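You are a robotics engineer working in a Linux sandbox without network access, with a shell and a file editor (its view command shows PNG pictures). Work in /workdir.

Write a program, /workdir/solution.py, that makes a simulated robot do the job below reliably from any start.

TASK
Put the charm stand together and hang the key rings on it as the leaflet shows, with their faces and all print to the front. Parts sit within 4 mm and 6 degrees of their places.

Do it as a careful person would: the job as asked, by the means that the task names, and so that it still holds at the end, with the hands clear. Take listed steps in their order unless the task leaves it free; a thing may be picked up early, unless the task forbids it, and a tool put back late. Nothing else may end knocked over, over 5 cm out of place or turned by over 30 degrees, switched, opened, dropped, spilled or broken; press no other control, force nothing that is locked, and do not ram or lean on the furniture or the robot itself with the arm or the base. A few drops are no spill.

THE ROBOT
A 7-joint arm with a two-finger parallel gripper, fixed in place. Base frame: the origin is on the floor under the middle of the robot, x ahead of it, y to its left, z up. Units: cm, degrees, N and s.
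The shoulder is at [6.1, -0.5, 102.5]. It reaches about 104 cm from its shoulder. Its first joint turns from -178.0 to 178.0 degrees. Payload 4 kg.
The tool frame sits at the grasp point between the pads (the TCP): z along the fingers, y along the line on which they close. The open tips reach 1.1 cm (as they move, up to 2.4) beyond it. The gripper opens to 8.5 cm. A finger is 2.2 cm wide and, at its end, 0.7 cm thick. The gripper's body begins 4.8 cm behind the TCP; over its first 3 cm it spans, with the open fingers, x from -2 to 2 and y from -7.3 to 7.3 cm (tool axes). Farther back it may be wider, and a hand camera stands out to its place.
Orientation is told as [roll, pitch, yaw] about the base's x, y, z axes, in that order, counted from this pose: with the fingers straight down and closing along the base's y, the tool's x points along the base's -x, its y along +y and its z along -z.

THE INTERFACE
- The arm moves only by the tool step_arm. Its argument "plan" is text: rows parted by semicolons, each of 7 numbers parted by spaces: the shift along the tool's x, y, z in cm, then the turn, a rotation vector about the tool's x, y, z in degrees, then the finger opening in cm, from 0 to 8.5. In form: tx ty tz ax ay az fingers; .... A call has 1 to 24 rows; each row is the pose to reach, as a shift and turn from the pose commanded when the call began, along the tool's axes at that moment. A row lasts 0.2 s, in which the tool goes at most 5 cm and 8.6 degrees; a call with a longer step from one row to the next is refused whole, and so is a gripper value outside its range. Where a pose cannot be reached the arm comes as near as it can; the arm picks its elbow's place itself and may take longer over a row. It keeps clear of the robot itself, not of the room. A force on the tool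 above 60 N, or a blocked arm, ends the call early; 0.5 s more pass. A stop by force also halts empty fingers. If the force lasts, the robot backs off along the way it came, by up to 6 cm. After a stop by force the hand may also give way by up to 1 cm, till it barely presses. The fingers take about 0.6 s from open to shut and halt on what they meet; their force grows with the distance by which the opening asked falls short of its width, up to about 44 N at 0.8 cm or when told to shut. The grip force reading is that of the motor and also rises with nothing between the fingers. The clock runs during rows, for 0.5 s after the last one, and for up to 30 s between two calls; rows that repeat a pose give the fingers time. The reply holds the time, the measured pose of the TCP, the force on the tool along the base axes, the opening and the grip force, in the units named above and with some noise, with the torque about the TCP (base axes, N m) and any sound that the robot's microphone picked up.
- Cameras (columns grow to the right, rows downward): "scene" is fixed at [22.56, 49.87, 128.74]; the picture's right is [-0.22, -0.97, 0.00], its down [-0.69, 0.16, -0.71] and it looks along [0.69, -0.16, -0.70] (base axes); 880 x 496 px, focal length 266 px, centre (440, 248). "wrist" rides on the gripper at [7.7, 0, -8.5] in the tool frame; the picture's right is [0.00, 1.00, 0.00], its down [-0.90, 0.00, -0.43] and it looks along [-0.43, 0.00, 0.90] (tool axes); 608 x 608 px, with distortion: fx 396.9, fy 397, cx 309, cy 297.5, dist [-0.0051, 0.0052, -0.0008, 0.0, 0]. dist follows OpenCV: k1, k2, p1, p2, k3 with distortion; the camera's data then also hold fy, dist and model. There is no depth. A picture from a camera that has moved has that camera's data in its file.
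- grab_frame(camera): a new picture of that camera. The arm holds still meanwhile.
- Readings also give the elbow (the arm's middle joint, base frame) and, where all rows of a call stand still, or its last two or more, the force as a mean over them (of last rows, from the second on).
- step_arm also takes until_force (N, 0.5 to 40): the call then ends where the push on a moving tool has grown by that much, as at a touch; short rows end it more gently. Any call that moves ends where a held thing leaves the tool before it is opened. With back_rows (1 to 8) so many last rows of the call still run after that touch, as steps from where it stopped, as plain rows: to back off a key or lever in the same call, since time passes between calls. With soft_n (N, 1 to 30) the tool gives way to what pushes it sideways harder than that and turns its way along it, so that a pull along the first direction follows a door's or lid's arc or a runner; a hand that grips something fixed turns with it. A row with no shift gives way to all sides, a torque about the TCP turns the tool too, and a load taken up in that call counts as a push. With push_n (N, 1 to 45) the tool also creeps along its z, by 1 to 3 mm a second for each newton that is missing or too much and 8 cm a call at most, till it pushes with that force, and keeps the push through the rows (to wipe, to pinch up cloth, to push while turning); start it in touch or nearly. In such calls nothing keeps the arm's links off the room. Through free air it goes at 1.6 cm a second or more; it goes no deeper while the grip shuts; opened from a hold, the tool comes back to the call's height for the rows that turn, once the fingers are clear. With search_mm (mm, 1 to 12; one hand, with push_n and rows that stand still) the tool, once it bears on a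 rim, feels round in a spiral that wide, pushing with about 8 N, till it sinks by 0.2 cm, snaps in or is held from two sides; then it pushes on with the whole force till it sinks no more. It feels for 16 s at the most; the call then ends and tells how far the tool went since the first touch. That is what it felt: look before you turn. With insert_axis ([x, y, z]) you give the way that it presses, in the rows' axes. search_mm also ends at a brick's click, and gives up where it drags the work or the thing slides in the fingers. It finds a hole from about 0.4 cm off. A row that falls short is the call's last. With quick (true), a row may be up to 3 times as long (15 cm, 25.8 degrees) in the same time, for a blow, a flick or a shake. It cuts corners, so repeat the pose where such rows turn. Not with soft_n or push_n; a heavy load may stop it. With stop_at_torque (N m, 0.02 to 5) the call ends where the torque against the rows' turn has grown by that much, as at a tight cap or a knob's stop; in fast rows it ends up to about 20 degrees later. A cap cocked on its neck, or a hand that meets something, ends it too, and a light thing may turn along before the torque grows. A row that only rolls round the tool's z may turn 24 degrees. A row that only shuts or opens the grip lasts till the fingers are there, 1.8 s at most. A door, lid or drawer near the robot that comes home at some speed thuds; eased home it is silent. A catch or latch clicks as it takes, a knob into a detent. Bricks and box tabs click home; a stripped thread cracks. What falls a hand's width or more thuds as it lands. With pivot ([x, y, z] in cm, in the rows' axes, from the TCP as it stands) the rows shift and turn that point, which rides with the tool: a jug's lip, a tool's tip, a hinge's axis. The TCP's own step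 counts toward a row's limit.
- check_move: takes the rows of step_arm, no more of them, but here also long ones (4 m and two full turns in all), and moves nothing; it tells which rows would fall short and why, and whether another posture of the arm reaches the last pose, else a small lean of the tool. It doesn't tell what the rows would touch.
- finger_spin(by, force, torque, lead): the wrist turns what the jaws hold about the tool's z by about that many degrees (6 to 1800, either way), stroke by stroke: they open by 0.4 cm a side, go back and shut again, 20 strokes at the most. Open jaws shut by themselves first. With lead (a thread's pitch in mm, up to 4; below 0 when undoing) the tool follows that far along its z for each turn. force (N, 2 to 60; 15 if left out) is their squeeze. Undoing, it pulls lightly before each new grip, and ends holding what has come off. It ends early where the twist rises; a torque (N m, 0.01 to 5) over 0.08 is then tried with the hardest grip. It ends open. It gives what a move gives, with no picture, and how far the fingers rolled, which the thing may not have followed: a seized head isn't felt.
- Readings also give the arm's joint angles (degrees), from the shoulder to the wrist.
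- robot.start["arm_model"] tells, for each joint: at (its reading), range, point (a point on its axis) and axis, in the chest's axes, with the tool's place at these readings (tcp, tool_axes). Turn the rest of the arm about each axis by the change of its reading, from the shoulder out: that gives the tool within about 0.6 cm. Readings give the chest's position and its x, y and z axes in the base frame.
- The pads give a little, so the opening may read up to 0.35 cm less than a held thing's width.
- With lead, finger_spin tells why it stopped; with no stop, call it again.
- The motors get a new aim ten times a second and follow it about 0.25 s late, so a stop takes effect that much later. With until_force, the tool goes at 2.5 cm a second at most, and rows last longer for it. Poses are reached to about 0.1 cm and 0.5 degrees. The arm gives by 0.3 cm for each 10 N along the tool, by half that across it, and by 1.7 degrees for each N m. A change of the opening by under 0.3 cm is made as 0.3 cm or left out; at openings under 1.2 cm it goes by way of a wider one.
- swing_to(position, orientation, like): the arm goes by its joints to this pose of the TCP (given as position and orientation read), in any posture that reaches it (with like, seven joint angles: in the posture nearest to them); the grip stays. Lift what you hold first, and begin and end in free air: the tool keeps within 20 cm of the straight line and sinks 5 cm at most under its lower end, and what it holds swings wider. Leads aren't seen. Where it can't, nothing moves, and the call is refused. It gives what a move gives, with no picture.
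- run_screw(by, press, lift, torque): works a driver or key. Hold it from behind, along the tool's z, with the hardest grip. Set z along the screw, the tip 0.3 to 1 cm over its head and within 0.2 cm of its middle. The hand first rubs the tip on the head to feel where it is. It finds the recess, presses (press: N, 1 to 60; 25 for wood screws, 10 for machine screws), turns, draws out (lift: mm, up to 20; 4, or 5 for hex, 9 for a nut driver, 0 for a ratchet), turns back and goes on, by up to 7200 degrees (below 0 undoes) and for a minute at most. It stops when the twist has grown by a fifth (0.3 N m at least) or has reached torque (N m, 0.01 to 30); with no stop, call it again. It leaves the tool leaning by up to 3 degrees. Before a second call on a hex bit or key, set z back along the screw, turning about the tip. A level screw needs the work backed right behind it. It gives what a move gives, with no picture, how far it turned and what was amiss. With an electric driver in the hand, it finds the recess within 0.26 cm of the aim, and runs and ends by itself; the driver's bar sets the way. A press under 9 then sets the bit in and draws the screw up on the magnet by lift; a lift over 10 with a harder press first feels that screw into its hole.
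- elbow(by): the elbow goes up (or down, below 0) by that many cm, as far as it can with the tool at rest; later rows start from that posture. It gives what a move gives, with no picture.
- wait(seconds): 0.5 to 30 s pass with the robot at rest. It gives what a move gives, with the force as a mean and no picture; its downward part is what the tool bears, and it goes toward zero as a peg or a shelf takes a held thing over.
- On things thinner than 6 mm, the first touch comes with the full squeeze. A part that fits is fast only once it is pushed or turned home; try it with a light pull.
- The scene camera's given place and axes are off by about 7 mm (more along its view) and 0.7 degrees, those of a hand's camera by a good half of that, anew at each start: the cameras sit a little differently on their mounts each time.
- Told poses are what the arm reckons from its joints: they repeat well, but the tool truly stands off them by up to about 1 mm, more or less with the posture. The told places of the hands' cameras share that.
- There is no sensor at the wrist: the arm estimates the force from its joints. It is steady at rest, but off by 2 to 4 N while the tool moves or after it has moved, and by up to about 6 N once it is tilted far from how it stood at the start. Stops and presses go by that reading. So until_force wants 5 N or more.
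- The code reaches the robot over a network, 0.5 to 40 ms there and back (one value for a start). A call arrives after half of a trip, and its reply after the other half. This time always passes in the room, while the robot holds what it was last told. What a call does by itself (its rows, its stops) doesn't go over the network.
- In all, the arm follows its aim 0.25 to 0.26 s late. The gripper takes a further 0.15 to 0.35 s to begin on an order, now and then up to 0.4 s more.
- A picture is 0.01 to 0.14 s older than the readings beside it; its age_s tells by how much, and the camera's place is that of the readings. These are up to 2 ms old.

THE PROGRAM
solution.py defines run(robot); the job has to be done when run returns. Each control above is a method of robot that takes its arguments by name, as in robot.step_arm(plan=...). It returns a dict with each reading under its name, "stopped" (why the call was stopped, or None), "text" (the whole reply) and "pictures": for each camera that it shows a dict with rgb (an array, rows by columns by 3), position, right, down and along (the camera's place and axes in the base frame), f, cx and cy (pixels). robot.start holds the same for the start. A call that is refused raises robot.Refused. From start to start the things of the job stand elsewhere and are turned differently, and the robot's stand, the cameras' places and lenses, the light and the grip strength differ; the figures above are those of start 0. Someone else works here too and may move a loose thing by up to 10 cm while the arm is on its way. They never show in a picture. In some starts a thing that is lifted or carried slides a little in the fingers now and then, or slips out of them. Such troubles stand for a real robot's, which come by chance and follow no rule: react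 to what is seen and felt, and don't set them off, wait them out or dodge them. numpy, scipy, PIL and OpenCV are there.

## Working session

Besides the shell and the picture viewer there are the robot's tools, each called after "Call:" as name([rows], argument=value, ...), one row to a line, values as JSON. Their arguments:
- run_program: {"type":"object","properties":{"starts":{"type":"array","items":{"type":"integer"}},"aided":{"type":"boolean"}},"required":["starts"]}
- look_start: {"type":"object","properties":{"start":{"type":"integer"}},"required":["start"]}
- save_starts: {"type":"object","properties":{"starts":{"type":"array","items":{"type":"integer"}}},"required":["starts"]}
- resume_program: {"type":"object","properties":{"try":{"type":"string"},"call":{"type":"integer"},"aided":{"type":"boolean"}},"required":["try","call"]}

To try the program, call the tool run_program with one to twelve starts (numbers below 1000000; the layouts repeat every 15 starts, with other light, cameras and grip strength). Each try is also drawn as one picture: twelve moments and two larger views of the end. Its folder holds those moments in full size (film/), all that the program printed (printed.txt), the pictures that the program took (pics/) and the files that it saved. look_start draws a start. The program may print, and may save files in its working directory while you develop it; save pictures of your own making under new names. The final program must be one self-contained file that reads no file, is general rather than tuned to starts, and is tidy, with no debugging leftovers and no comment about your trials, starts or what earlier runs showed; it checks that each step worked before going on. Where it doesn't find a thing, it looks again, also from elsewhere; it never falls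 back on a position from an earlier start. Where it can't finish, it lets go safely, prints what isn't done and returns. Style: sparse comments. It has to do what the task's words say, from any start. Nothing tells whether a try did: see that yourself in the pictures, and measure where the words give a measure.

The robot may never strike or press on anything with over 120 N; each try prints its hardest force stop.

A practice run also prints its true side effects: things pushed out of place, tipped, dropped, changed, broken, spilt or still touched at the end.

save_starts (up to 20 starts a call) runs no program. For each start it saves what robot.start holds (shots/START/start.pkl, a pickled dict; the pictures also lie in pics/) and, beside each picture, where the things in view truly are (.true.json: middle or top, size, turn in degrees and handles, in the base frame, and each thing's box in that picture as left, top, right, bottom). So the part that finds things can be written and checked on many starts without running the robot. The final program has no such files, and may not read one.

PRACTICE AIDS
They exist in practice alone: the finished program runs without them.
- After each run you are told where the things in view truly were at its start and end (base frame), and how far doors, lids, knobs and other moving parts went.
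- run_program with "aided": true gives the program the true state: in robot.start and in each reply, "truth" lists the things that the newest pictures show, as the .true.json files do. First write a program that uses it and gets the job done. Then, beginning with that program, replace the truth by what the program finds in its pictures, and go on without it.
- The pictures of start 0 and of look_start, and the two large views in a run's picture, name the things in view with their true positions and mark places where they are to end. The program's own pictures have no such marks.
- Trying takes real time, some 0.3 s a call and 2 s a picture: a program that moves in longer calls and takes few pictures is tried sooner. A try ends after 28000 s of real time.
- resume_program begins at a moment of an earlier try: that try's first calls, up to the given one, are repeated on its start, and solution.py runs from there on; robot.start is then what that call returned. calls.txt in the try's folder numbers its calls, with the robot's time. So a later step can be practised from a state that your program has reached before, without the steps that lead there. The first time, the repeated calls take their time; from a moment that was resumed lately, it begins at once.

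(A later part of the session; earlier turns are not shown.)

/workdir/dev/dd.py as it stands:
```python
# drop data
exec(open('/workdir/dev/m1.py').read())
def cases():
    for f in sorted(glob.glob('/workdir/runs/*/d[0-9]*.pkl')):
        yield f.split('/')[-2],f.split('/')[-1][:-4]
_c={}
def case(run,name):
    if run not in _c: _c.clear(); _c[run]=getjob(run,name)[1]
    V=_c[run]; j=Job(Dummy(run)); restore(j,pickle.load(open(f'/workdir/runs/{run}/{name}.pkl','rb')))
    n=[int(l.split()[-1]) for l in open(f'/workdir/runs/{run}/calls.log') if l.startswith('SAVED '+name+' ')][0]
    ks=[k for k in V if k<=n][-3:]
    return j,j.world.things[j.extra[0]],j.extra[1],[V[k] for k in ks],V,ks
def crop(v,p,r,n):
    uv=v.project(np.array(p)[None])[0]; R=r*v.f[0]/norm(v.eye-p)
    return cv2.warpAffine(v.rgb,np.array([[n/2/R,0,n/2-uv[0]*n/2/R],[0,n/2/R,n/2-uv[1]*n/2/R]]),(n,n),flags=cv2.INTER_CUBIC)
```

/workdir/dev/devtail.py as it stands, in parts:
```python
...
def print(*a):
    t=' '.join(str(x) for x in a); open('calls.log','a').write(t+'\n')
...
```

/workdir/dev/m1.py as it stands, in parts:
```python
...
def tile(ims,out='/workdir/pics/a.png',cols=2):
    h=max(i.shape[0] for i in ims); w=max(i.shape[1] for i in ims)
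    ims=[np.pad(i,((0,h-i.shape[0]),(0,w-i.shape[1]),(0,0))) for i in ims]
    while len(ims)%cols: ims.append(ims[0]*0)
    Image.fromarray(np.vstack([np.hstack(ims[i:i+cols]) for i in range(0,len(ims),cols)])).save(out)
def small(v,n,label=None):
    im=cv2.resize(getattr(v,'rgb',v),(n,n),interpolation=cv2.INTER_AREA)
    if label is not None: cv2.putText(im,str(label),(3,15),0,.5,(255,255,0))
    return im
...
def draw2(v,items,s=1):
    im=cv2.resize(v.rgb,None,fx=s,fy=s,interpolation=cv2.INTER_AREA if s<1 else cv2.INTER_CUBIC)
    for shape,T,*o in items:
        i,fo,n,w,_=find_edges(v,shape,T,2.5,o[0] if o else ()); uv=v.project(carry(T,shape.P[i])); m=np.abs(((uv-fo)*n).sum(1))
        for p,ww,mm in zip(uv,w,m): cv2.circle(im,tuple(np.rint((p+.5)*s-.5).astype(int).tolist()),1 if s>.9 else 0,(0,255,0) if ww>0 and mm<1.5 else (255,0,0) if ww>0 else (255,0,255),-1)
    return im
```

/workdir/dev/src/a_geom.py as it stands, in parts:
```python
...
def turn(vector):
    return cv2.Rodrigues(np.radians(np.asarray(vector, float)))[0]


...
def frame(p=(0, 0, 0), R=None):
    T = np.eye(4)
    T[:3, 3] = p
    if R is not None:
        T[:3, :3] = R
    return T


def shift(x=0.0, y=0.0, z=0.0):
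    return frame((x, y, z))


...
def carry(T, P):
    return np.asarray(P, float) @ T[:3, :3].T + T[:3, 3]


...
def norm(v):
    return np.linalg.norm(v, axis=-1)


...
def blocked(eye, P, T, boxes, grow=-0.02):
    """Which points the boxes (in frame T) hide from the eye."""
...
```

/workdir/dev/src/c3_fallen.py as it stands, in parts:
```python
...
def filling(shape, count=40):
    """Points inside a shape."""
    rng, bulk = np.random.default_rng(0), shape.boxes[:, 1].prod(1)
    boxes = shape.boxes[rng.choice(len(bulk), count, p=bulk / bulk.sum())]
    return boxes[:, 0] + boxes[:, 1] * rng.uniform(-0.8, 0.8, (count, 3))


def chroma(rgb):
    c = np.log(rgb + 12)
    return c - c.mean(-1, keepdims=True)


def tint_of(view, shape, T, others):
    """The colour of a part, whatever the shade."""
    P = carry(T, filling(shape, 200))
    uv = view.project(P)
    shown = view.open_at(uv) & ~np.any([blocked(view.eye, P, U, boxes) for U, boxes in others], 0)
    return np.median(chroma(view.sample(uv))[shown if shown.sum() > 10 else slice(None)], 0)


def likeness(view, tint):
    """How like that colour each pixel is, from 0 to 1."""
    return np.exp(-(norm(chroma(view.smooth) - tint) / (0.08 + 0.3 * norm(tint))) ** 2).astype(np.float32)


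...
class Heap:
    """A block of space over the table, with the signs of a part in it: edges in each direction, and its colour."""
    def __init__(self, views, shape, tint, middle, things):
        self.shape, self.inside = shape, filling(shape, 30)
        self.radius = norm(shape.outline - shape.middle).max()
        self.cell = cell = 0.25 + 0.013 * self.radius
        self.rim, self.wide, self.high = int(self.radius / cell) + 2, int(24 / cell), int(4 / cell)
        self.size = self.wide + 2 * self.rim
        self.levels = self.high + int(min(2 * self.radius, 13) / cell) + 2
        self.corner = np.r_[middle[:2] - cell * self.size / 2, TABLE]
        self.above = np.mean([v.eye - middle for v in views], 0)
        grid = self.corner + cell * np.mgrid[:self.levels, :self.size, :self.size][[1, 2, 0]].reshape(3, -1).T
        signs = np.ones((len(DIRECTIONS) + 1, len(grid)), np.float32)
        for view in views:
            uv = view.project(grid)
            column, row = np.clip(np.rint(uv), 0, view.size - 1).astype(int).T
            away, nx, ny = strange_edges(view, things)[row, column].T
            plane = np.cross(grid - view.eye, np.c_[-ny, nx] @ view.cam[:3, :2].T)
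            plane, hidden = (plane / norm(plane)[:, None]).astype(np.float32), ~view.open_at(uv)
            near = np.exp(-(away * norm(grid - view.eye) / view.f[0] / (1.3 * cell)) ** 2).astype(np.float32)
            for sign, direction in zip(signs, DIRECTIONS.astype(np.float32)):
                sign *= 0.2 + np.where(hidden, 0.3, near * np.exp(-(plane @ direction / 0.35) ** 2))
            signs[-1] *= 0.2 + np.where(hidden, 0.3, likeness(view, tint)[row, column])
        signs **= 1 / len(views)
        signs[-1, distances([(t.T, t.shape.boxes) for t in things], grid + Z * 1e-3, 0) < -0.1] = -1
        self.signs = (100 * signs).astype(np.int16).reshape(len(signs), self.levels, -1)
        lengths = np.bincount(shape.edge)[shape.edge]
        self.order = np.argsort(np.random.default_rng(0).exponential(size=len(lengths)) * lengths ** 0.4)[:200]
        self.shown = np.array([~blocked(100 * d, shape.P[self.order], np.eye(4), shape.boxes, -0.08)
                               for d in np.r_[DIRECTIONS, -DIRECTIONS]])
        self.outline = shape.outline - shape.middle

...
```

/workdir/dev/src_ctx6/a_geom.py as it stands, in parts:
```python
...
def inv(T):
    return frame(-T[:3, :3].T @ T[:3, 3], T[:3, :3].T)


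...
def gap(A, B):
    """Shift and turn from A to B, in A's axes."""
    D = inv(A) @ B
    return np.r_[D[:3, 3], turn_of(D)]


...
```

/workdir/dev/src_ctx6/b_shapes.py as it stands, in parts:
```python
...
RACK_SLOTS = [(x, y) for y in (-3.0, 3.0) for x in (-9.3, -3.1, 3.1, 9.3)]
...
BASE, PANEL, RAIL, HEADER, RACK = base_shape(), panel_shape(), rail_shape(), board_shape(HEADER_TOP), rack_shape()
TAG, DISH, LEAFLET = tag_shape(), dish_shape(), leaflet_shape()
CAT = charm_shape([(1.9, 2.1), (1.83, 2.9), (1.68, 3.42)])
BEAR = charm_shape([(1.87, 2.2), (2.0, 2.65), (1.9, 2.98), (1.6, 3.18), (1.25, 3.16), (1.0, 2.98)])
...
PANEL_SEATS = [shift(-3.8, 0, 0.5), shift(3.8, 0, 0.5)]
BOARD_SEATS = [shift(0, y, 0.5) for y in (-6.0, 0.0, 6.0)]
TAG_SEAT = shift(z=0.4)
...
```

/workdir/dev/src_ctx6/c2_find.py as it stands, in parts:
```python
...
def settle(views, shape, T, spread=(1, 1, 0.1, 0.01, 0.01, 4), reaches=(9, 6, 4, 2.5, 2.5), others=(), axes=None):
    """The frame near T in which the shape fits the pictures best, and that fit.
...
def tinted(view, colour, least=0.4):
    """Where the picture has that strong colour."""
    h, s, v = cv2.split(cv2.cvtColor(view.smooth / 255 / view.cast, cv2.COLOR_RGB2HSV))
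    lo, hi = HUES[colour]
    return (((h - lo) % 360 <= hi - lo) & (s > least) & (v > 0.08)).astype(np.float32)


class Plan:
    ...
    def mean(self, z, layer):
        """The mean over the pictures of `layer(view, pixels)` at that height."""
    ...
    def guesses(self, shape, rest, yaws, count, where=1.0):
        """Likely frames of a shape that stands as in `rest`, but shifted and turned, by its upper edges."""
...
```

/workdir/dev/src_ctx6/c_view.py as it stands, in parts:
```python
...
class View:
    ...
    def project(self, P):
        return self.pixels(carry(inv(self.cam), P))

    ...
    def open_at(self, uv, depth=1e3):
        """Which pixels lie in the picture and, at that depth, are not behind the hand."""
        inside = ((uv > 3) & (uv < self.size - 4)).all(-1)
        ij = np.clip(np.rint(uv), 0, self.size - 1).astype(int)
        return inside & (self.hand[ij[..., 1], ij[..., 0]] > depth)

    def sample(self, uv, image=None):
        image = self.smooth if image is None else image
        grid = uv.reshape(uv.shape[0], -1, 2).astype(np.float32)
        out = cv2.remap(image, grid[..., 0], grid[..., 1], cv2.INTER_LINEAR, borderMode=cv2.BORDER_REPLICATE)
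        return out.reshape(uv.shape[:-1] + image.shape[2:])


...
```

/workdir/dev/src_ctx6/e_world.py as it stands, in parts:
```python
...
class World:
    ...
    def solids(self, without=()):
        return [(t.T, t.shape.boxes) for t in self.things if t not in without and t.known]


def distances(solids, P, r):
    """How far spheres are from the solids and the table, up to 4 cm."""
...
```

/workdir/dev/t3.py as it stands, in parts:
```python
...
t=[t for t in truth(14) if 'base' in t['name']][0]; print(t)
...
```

```bash
cd /workdir; cat > dev/t51.py <<'E'
exec(open('/workdir/dev/dd.py').read())
ims=[]; sel=sys.argv[1:]
def gettint(j,part,V):
    sv=[V[k] for k in sorted(V)[:5]]; i=j.world.things.index(part)
    if part in j.dishes:
        return np.median(np.concatenate([chroma(v.smooth[tinted(v,part.colour,.3)>0]) for v in sv]),0)
    T=j.panel_block.T@PANEL_SEATS[j.panels.index(part)] if part in j.panels else j.board_block.T@BOARD_SEATS[j.boards.index(part)] if part in j.boards else j.tag_block.T@TAG_SEAT if part is j.tag else j.rack.T@shift(*RACK_SLOTS[j.charms.index(part)],.4)
    return np.median([tint_of(v,part.shape,T,[(t.T,t.shape.boxes) for t in j.world.things if t.parent is None and t.known]) for v in sv],0)
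for run,name in cases():
    if sel and not any(s in run[-3:]+name for s in sel): continue
    j,part,p,vs,V,ks=case(run,name); tint=gettint(j,part,V)
    t0=time.time(); things=[t for t in j.world.things if t.known]
    h=Heap(vs,part.shape,tint,p,things); t1=time.time(); G=h.guesses(14); t2=time.time()
    F=[settle(vs,part.shape,T,(.5,.5,.5,8,8,8),others=j.world.solids(),axes=T@frame(part.shape.middle)) for T in G]
    ds=[distances(j.world.solids(),carry(T,part.shape.outline),0).min() for T,_ in F]
    W=np.array([f.snugness-.1*np.clip(abs(d)-.25,0,1.5) for (T,f),d in zip(F,ds)])
    o=np.argsort(-W); T,f=F[o[0]]
    print(run[-3:]+name,part.name,tint.round(2),'rank',o[:4],'sc',np.round(h.scores)[o[:4]],'snug',np.round(W[o[:4]],2),'share %.2f d %.2f'%(f.share,ds[o[0]]),(carry(T,part.shape.middle)-p).round(1),'tilt',round(np.degrees(np.arccos(T[2,2]))),flush=True)
    v=copy.copy(vs[1]); v.rgb=draw2(v,[(part.shape,T,j.world.solids())]) if part.shape in(PANEL,RAIL,HEADER) else draw2(v,[(part.shape,T,j.world.solids())],.8999999+.1)[:608,:608]
    ims.append(small(crop(v,carry(T,part.shape.middle),15 if part.shape in(PANEL,RAIL,HEADER) else 5,200),200,run[-3:]+name))
tile(ims,cols=7)
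E
timeout 570 python3 dev/t51.py 126 129 136 134 138
```

```text
126d5 pink dish [ 0.42 -0.29 -0.09] rank [ 5  0  2 10] sc [ 96. 101.  98.  92.] snug [0.67 0.62 0.49 0.48] share 0.99 d 0.07 [-1.3 -4.6  1.9] tilt 130
126d6 green dish [-0.21  0.33 -0.13] rank [12  0  2  4] sc [73. 89. 84. 81.] snug [0.55 0.54 0.51 0.49] share 0.71 d -0.17 [-1.5 -8.8  1.1] tilt 147
129d0 side panel [ 0.29  0.04 -0.33] rank [ 9  4  8 10] sc [67. 71. 69. 67.] snug [0.65 0.64 0.64 0.64] share 0.83 d -0.04 [-8.2  1.2  1.2] tilt 84
129d1 side panel [ 0.27  0.04 -0.31] rank [4 5 7 8] sc [72. 72. 71. 71.] snug [0.12 0.12 0.11 0.11] share 0.16 d -0.25 [-2.  10.6  5.6] tilt 95
129d2 rail [ 0.25  0.04 -0.29] rank [ 7 10  0 13] sc [85. 84. 89. 84.] snug [0.67 0.67 0.67 0.67] share 0.94 d 0.11 [-2.1 -0.   3.5] tilt 5
129d3 rail [ 0.25  0.05 -0.26] rank [1 0 2 3] sc [79. 84. 79. 78.] snug [0.58 0.57 0.53 0.52] share 0.83 d -0.09 [-2.3  1.7  0.7] tilt 91
129d4 header [ 0.21  0.04 -0.26] rank [1 2 0 8] sc [66. 65. 66. 64.] snug [0.63 0.27 0.26 0.23] share 0.88 d 0.01 [ 0.  -3.8  1. ] tilt 90
136d4 header [-0.29  0.18  0.11] rank [7 4 0 1] sc [82. 83. 92. 87.] snug [0.74 0.74 0.74 0.73] share 0.95 d -0.50 [0.1 0.  3.4] tilt 1
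134d5 pink dish [ 0.35 -0.26 -0.08] rank [0 3 6 7] sc [88. 81. 80. 79.] snug [0.8  0.79 0.65 0.62] share 0.99 d -0.07 [-1.1 -1.1  2.5] tilt 1
134d6 green dish [-0.2   0.33 -0.12] rank [12  0  6  3] sc [75. 88. 78. 82.] snug [0.83 0.83 0.72 0.7 ] share 0.99 d -0.06 [-0.2 -0.9  0.1] tilt 0
134d8 orange key ring [ 0.33  0.01 -0.36] rank [11  5  1  4] sc [69. 70. 71. 70.] snug [0.34 0.25 0.25 0.23] share 0.58 d -1.18 [-2.2  7.7  1.1] tilt 147
134d9 green key ring [-0.11  0.29 -0.13] rank [ 6  4 13 12] sc [63. 65. 62. 62.] snug [0.51 0.48 0.29 0.28] share 0.75 d -0.05 [1.  1.  2.6] tilt 74
138d10 orange key ring [ 0.13 -0.   -0.12] rank [10  6  5  4] sc [71. 72. 72. 72.] snug [0.31 0.31 0.28 0.28] share 0.45 d -0.45 [1.2 2.4 2.7] tilt 96
138d12 blue key ring [-0.23 -0.01  0.22] rank [ 2  1  0 10] sc [58. 59. 62. 55.] snug [0.49 0.47 0.41 0.38] share 0.77 d -0.29 [ 4.2 -1.7  1.6] tilt 90
138d5 pink dish [ 0.33 -0.25 -0.08] rank [11  0  8  5] sc [81. 95. 83. 86.] snug [0.75 0.74 0.63 0.59] share 0.96 d -0.16 [  6.3 -11.3  -0. ] tilt 1
138d6 green dish [-0.22  0.35 -0.12] rank [ 0  9  4 11] sc [95. 87. 90. 86.] snug [0.7  0.65 0.6  0.55] share 0.98 d -0.55 [0.8 1.  2.2] tilt 10
138d8 orange key ring [ 0.28  0.   -0.29] rank [12  4  8  5] sc [70. 71. 70. 71.] snug [0.21 0.21 0.21 0.17] share 0.37 d -0.70 [-12.1  10.6   0.6] tilt 125
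138d9 green key ring [ 0.06  0.03 -0.16] rank [ 6 12  7  5] sc [63. 62. 63. 63.] snug [0.32 0.31 0.29 0.29] share 0.47 d -0.23 [2.8 2.9 4. ] tilt 26
```

```bash
cd /workdir; python3 - <<'E'
import re
s=open('dev/t51.py').read()
s=s.replace("def gettint(j,part,V):","def gettint(j,part,V,ks):").replace("gettint(j,part,V)\n","gettint(j,part,V,ks)\n")
s=s.replace("    return np.median([tint_of(v,part.shape,T,[(t.T,t.shape.boxes) for t in j.world.things if t.parent is None and t.known]) for v in sv],0)",
"""    v=[V[k] for k in V if k<ks[0] and norm(carry(inv(T),V[k].tool[:3,3])-part.shape.middle)<13 and V[k].width>2 and not 3.4<V[k].width<4.2][-1]
    return tint_of(v,part.shape,T,j.world.solids())""")
open('dev/t51.py','w').write(s)
s=open('dev/src/c3_fallen.py').read()
s=s.replace('''def likeness(view, tint):
    """How like that colour each pixel is, from 0 to 1."""
    return np.exp(-(norm(chroma(view.smooth) - tint) / (0.08 + 0.3 * norm(tint))) ** 2).astype(np.float32)
''','''def likeness(view, tint, radius):
    """How much more like that colour each pixel is than what lies round it, from 0 to 1."""
    like = np.exp(-(norm(chroma(view.smooth) - tint) / (0.06 + 0.25 * norm(tint))) ** 2).astype(np.float32)
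    return np.maximum(like - cv2.blur(like, (int(50 * radius),) * 2), 0)
''').replace("likeness(view, tint)[row","likeness(view, tint, self.radius)[row").replace("filling(shape, 30)","filling(shape, 50)")
open('dev/src/c3_fallen.py','w').write(s)
E
timeout 570 python3 dev/t51.py 134d8 134d9 138d8 138d9 138d1 140 129d4 126
```

```text
126d5 pink dish [ 0.42 -0.29 -0.09] rank [ 1 10  4 11] sc [83. 79. 82. 78.] snug [0.63 0.6  0.58 0.57] share 0.89 d -0.58 [-1.1 -3.9  1.2] tilt 45
126d6 green dish [-0.21  0.33 -0.13] rank [7 0 1 2] sc [66. 82. 71. 68.] snug [0.55 0.55 0.54 0.53] share 0.81 d -0.15 [-0.7 -8.4  0.1] tilt 2
129d4 header [-0.3   0.2   0.11] rank [7 1 3 6] sc [80. 91. 83. 80.] snug [0.64 0.64 0.63 0.63] share 0.88 d 0.01 [ 0.  -3.8  1. ] tilt 90
140d2 rail [ 0.18  0.07 -0.25] rank [ 2  1 12  0] sc [67. 69. 60. 71.] snug [0.69 0.69 0.64 0.64] share 0.92 d -0.30 [-1.   2.3  2.8] tilt 55
134d8 orange key ring [ 0.29  0.02 -0.31] rank [ 0  8 13  3] sc [58. 55. 55. 56.] snug [0.57 0.25 0.25 0.2 ] share 0.84 d 0.03 [ 4.1 -0.9  1.8] tilt 90
134d9 green key ring [-0.2   0.32 -0.12] rank [ 7  0  1 12] sc [60. 62. 62. 60.] snug [0.51 0.47 0.33 0.31] share 0.75 d -0.05 [1.  1.  2.6] tilt 74
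138d10 orange key ring [ 0.64  0.07 -0.71] rank [ 0  2 12  4] sc [70. 68. 65. 67.] snug [0.48 0.4  0.39 0.3 ] share 0.73 d -0.07 [-10.1  -6.    3.2] tilt 0
138d12 blue key ring [-0.19 -0.01  0.22] rank [1 2 0 4] sc [53. 52. 54. 50.] snug [0.49 0.47 0.41 0.29] share 0.76 d -0.29 [ 4.2 -1.7  1.6] tilt 90
138d8 orange key ring [ 0.62  0.06 -0.68] rank [ 1  3 13  7] sc [65. 64. 61. 63.] snug [0.48 0.34 0.31 0.3 ] share 0.71 d -0.02 [-5.4  1.8  3.2] tilt 95
138d9 green key ring [-0.03  0.22 -0.15] rank [6 0 9 7] sc [52. 54. 52. 52.] snug [0.45 0.31 0.29 0.28] share 0.68 d -0.15 [-3.9 -9.3  1.9] tilt 66
```

View /workdir/pics/a.png

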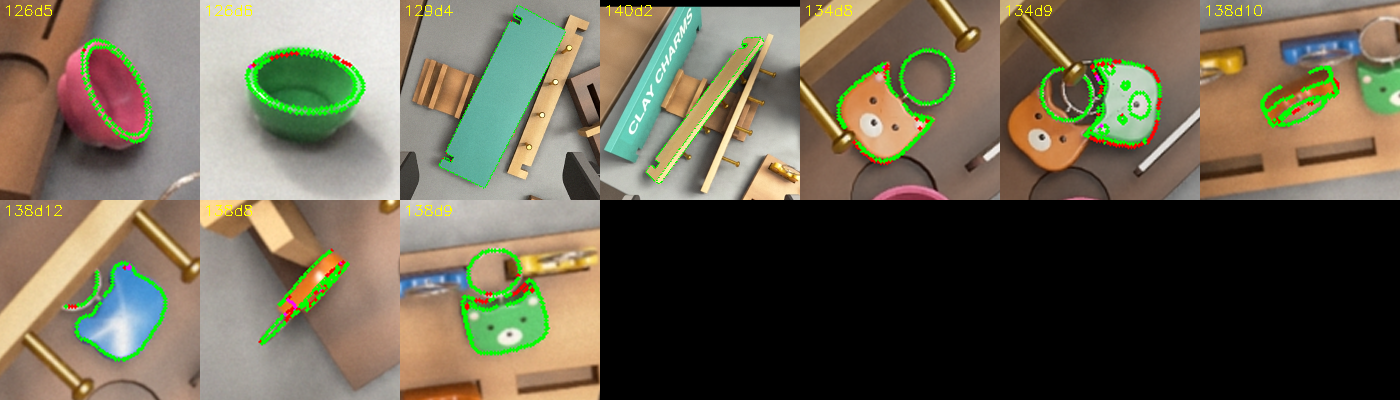

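```bash
cd /workdir; cat >> dev/src/c3_fallen.py <<'E'


def print_on(view, shape, T, side, others):
    """How plainly that side of a flat part (-1 is its front) bears print, and how far up its colour lies.

    Both are 0 where the picture doesn't tell."""
    centre, half = shape.boxes[shape.boxes[:, 1].prod(1).argmax()]
    x, z = np.meshgrid(*[np.arange(-0.7 * h, 0.7 * h, 0.1) for h in half[::2]])
    P = carry(T, centre + np.dstack([x, 0 * x + side * half[1], z]))
    uv, eye = view.project(P), carry(inv(T), view.eye) - centre
    shown = view.open_at(uv) & ~np.any([blocked(view.eye, P.reshape(-1, 3), *o, 0.2) for o in others], 0).reshape(x.shape)
    if side * eye[1] < 0.3 * norm(eye) or shown.mean() < 0.5:
        return np.zeros(2)
    light, tint = np.log(view.sample(uv) + 20), chroma(view.sample(uv))
    marks = np.percentile(np.abs(light - cv2.GaussianBlur(light, (0, 0), 4)).max(2)[shown], 96)
    odd = norm(tint - np.median(tint[shown], 0)) * shown
    print('marks', side, round(marks, 2), end=' ')
    return np.array([np.clip(marks - 0.15, -0.1, 0.1), (odd * z).mean() / half[2]])


def right_way_round(views, shape, T, others, hint):
    """Of the frames in which a flat part's outline is the same, the one that agrees with its print."""
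    if shape not in (HEADER, TAG, CAT, BEAR):
        return T
    flips = (0 * Z, Z, X, Y) if shape is TAG else (0 * Z, Z)
    frames = [T @ frame(shape.middle, turn(180 * axis)) @ frame(-shape.middle) for axis in flips]

    def agreement(U):
        front, back = (sum(print_on(v, shape, U, side, others) for v in views) for side in (-1, 1))
        return front[0] - back[0] + front[1] * (shape is TAG) - 1e-4 * norm(gap(hint, U)[3:])

    return max(frames, key=agreement)


def find_fallen(views, shape, tint, middle, things, hints):
    """The frame of a part that lies somewhere about `middle`, perhaps as in one of the hints; or None."""
    others = [(t.T, t.shape.boxes) for t in things]

    def rated(T, sunk):
        T, fit = settle(views, shape, T, (0.5, 0.5, 0.5, 8, 8, 8), others=others, axes=T @ frame(shape.middle))
        afloat = distances(others, carry(T, shape.outline), 0).min()
        toll = 0.1 * np.clip(max(afloat, -afloat - sunk) - 0.3, 0, 2) + (fit.seen < 0.4 * len(shape.P))
        return fit.snugness - toll, fit.share - toll, T

    found = [rated(T, 2) for T in hints]
    if max(share for _, share, _ in found) < 0.85:
        found += [rated(T, 0.3) for T in Heap(views, shape, tint, middle, things).guesses(16)]
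    _, share, T = max(found, key=lambda f: f[0])
    print('fallen', np.round(sorted(f[0] for f in found)[::-1][:5], 2), round(share, 2))
    if share > 0.55:
        return rated(right_way_round(views, shape, T, others, hints[0]), 2)[2]
E
python3 - <<'E'
s=open('/workdir/dev/t51.py').read()
a=s.index("    h=Heap"); b=s.index("    v=copy.copy")
s=s[:a]+"""    T=find_fallen(vs,part.shape,tint,p,things,[frame(p)])
    if T is None: print(run[-3:]+name,'NONE'); continue
    print(run[-3:]+name,part.name,(carry(T,part.shape.middle)-p).round(1),'tilt',round(np.degrees(np.arccos(T[2,2]))),'front up',round(-T[2,1],2),round(time.time()-t0),flush=True)
"""+s[b:]
open('/workdir/dev/t51.py','w').write(s)
E
timeout 570 python3 dev/t51.py 134d8 134d9 138d8 138d9 138d1 d4
```

```text
fallen [0.63 0.63 0.63 0.63 0.63] 0.9
marks -1 0.42 marks -1 0.41 marks -1 0.39 marks 1 0.42 marks 1 0.41 marks 1 0.39 128d4 header [-3.   4.4  1.1] tilt 90 front up 1.0 9
fallen [0.64 0.64 0.63 0.63 0.63] 0.88
marks -1 0.02 marks -1 0.02 marks -1 0.02 marks 1 0.02 marks 1 0.02 marks 1 0.02 129d4 header [ 0.  -3.8  1. ] tilt 90 front up -1.0 8
fallen [0.76 0.76 0.76 0.76 0.76] 0.96
marks 1 0.46 marks -1 0.47 136d4 header [0.1 0.  3.4] tilt 1 front up -0.01 9
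fallen [0.57 0.25 0.24 0.23 0.23] 0.84
marks 1 0.6 marks 1 0.35 marks 1 0.5 marks -1 0.6 marks -1 0.35 marks -1 0.5 134d8 orange key ring [ 4.1 -0.9  1.8] tilt 90 front up 1.0 7
fallen [0.51 0.47 0.35 0.34 0.34] 0.75
marks -1 0.42 marks -1 0.22 marks -1 0.39 marks 1 0.41 marks 1 0.23 marks 1 0.39 134d9 green key ring [1.  1.  2.6] tilt 74 front up 0.96 7
fallen [0.48 0.4  0.4  0.34 0.33] 0.73
marks -1 0.32 marks 1 0.32 138d10 orange key ring [-10.1  -6.    3.2] tilt 0 front up 0.01 7
fallen [0.49 0.47 0.42 0.34 0.32] 0.76
marks 1 0.17 marks 1 0.28 marks 1 0.1 marks -1 0.18 marks -1 0.29 marks -1 0.1 138d12 blue key ring [ 4.2 -1.7  1.6] tilt 89 front up 1.0 7
fallen [0.48 0.34 0.32 0.32 0.31] 0.71
marks -1 0.65 marks 1 0.64 138d8 orange key ring [-5.4  1.8  3.2] tilt 94 front up -0.0 7
fallen [0.45 0.31 0.29 0.29 0.29] 0.68
marks 1 0.38 marks 1 0.35 marks 1 0.39 marks -1 0.39 marks -1 0.35 marks -1 0.38 138d9 green key ring [-3.9 -9.3  1.9] tilt 67 front up 0.91 6
```

```bash
cd /workdir; python3 - <<'E'
s=open('dev/src/c3_fallen.py').read()
s=s.replace("""    light, tint = np.log(view.sample(uv) + 20), chroma(view.sample(uv))
    marks = np.percentile(np.abs(light - cv2.GaussianBlur(light, (0, 0), 4)).max(2)[shown], 96)
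""","""    ink, tint = np.log(view.sample(uv) + 20).mean(2) * (1 if shape is HEADER else -1), chroma(view.sample(uv))
    marks = np.percentile(cv2.morphologyEx(ink, cv2.MORPH_TOPHAT, np.ones((7, 7)))[shown], 98)
""")
open('dev/src/c3_fallen.py','w').write(s)
E
timeout 570 python3 dev/t51.py 134d8 134d9 138d8 138d9 138d1 d4 | grep -v ^fallen
```

```text
marks -1 0.49 marks -1 0.51 marks -1 0.47 marks 1 0.5 marks 1 0.51 marks 1 0.47 128d4 header [-3.   4.4  1.1] tilt 90 front up 1.0 9
marks -1 0.03 marks -1 0.03 marks -1 0.02 marks 1 0.03 marks 1 0.03 marks 1 0.02 129d4 header [ 0.  -3.8  1. ] tilt 90 front up -1.0 8
marks 1 0.58 marks -1 0.58 136d4 header [0.1 0.  3.4] tilt 1 front up -0.01 9
marks 1 0.68 marks 1 0.54 marks 1 0.47 marks -1 0.66 marks -1 0.55 marks -1 0.48 134d8 orange key ring [ 4.1 -0.9  1.8] tilt 90 front up 1.0 7
marks -1 0.48 marks -1 0.4 marks -1 0.45 marks 1 0.49 marks 1 0.41 marks 1 0.37 134d9 green key ring [1.  1.  2.6] tilt 74 front up 0.96 7
marks -1 0.22 marks 1 0.23 138d10 orange key ring [-10.1  -6.    3.2] tilt 0 front up 0.01 7
marks 1 0.04 marks 1 0.19 marks 1 0.05 marks -1 0.04 marks -1 0.2 marks -1 0.04 138d12 blue key ring [ 4.2 -1.7  1.6] tilt 90 front up -1.0 7
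marks -1 0.45 marks 1 0.38 138d8 orange key ring [-5.4  1.8  3.2] tilt 94 front up -0.0 7
marks 1 0.38 marks 1 0.4 marks 1 0.41 marks -1 0.38 marks -1 0.38 marks -1 0.42 138d9 green key ring [-3.9 -9.3  1.9] tilt 67 front up 0.91 6
```

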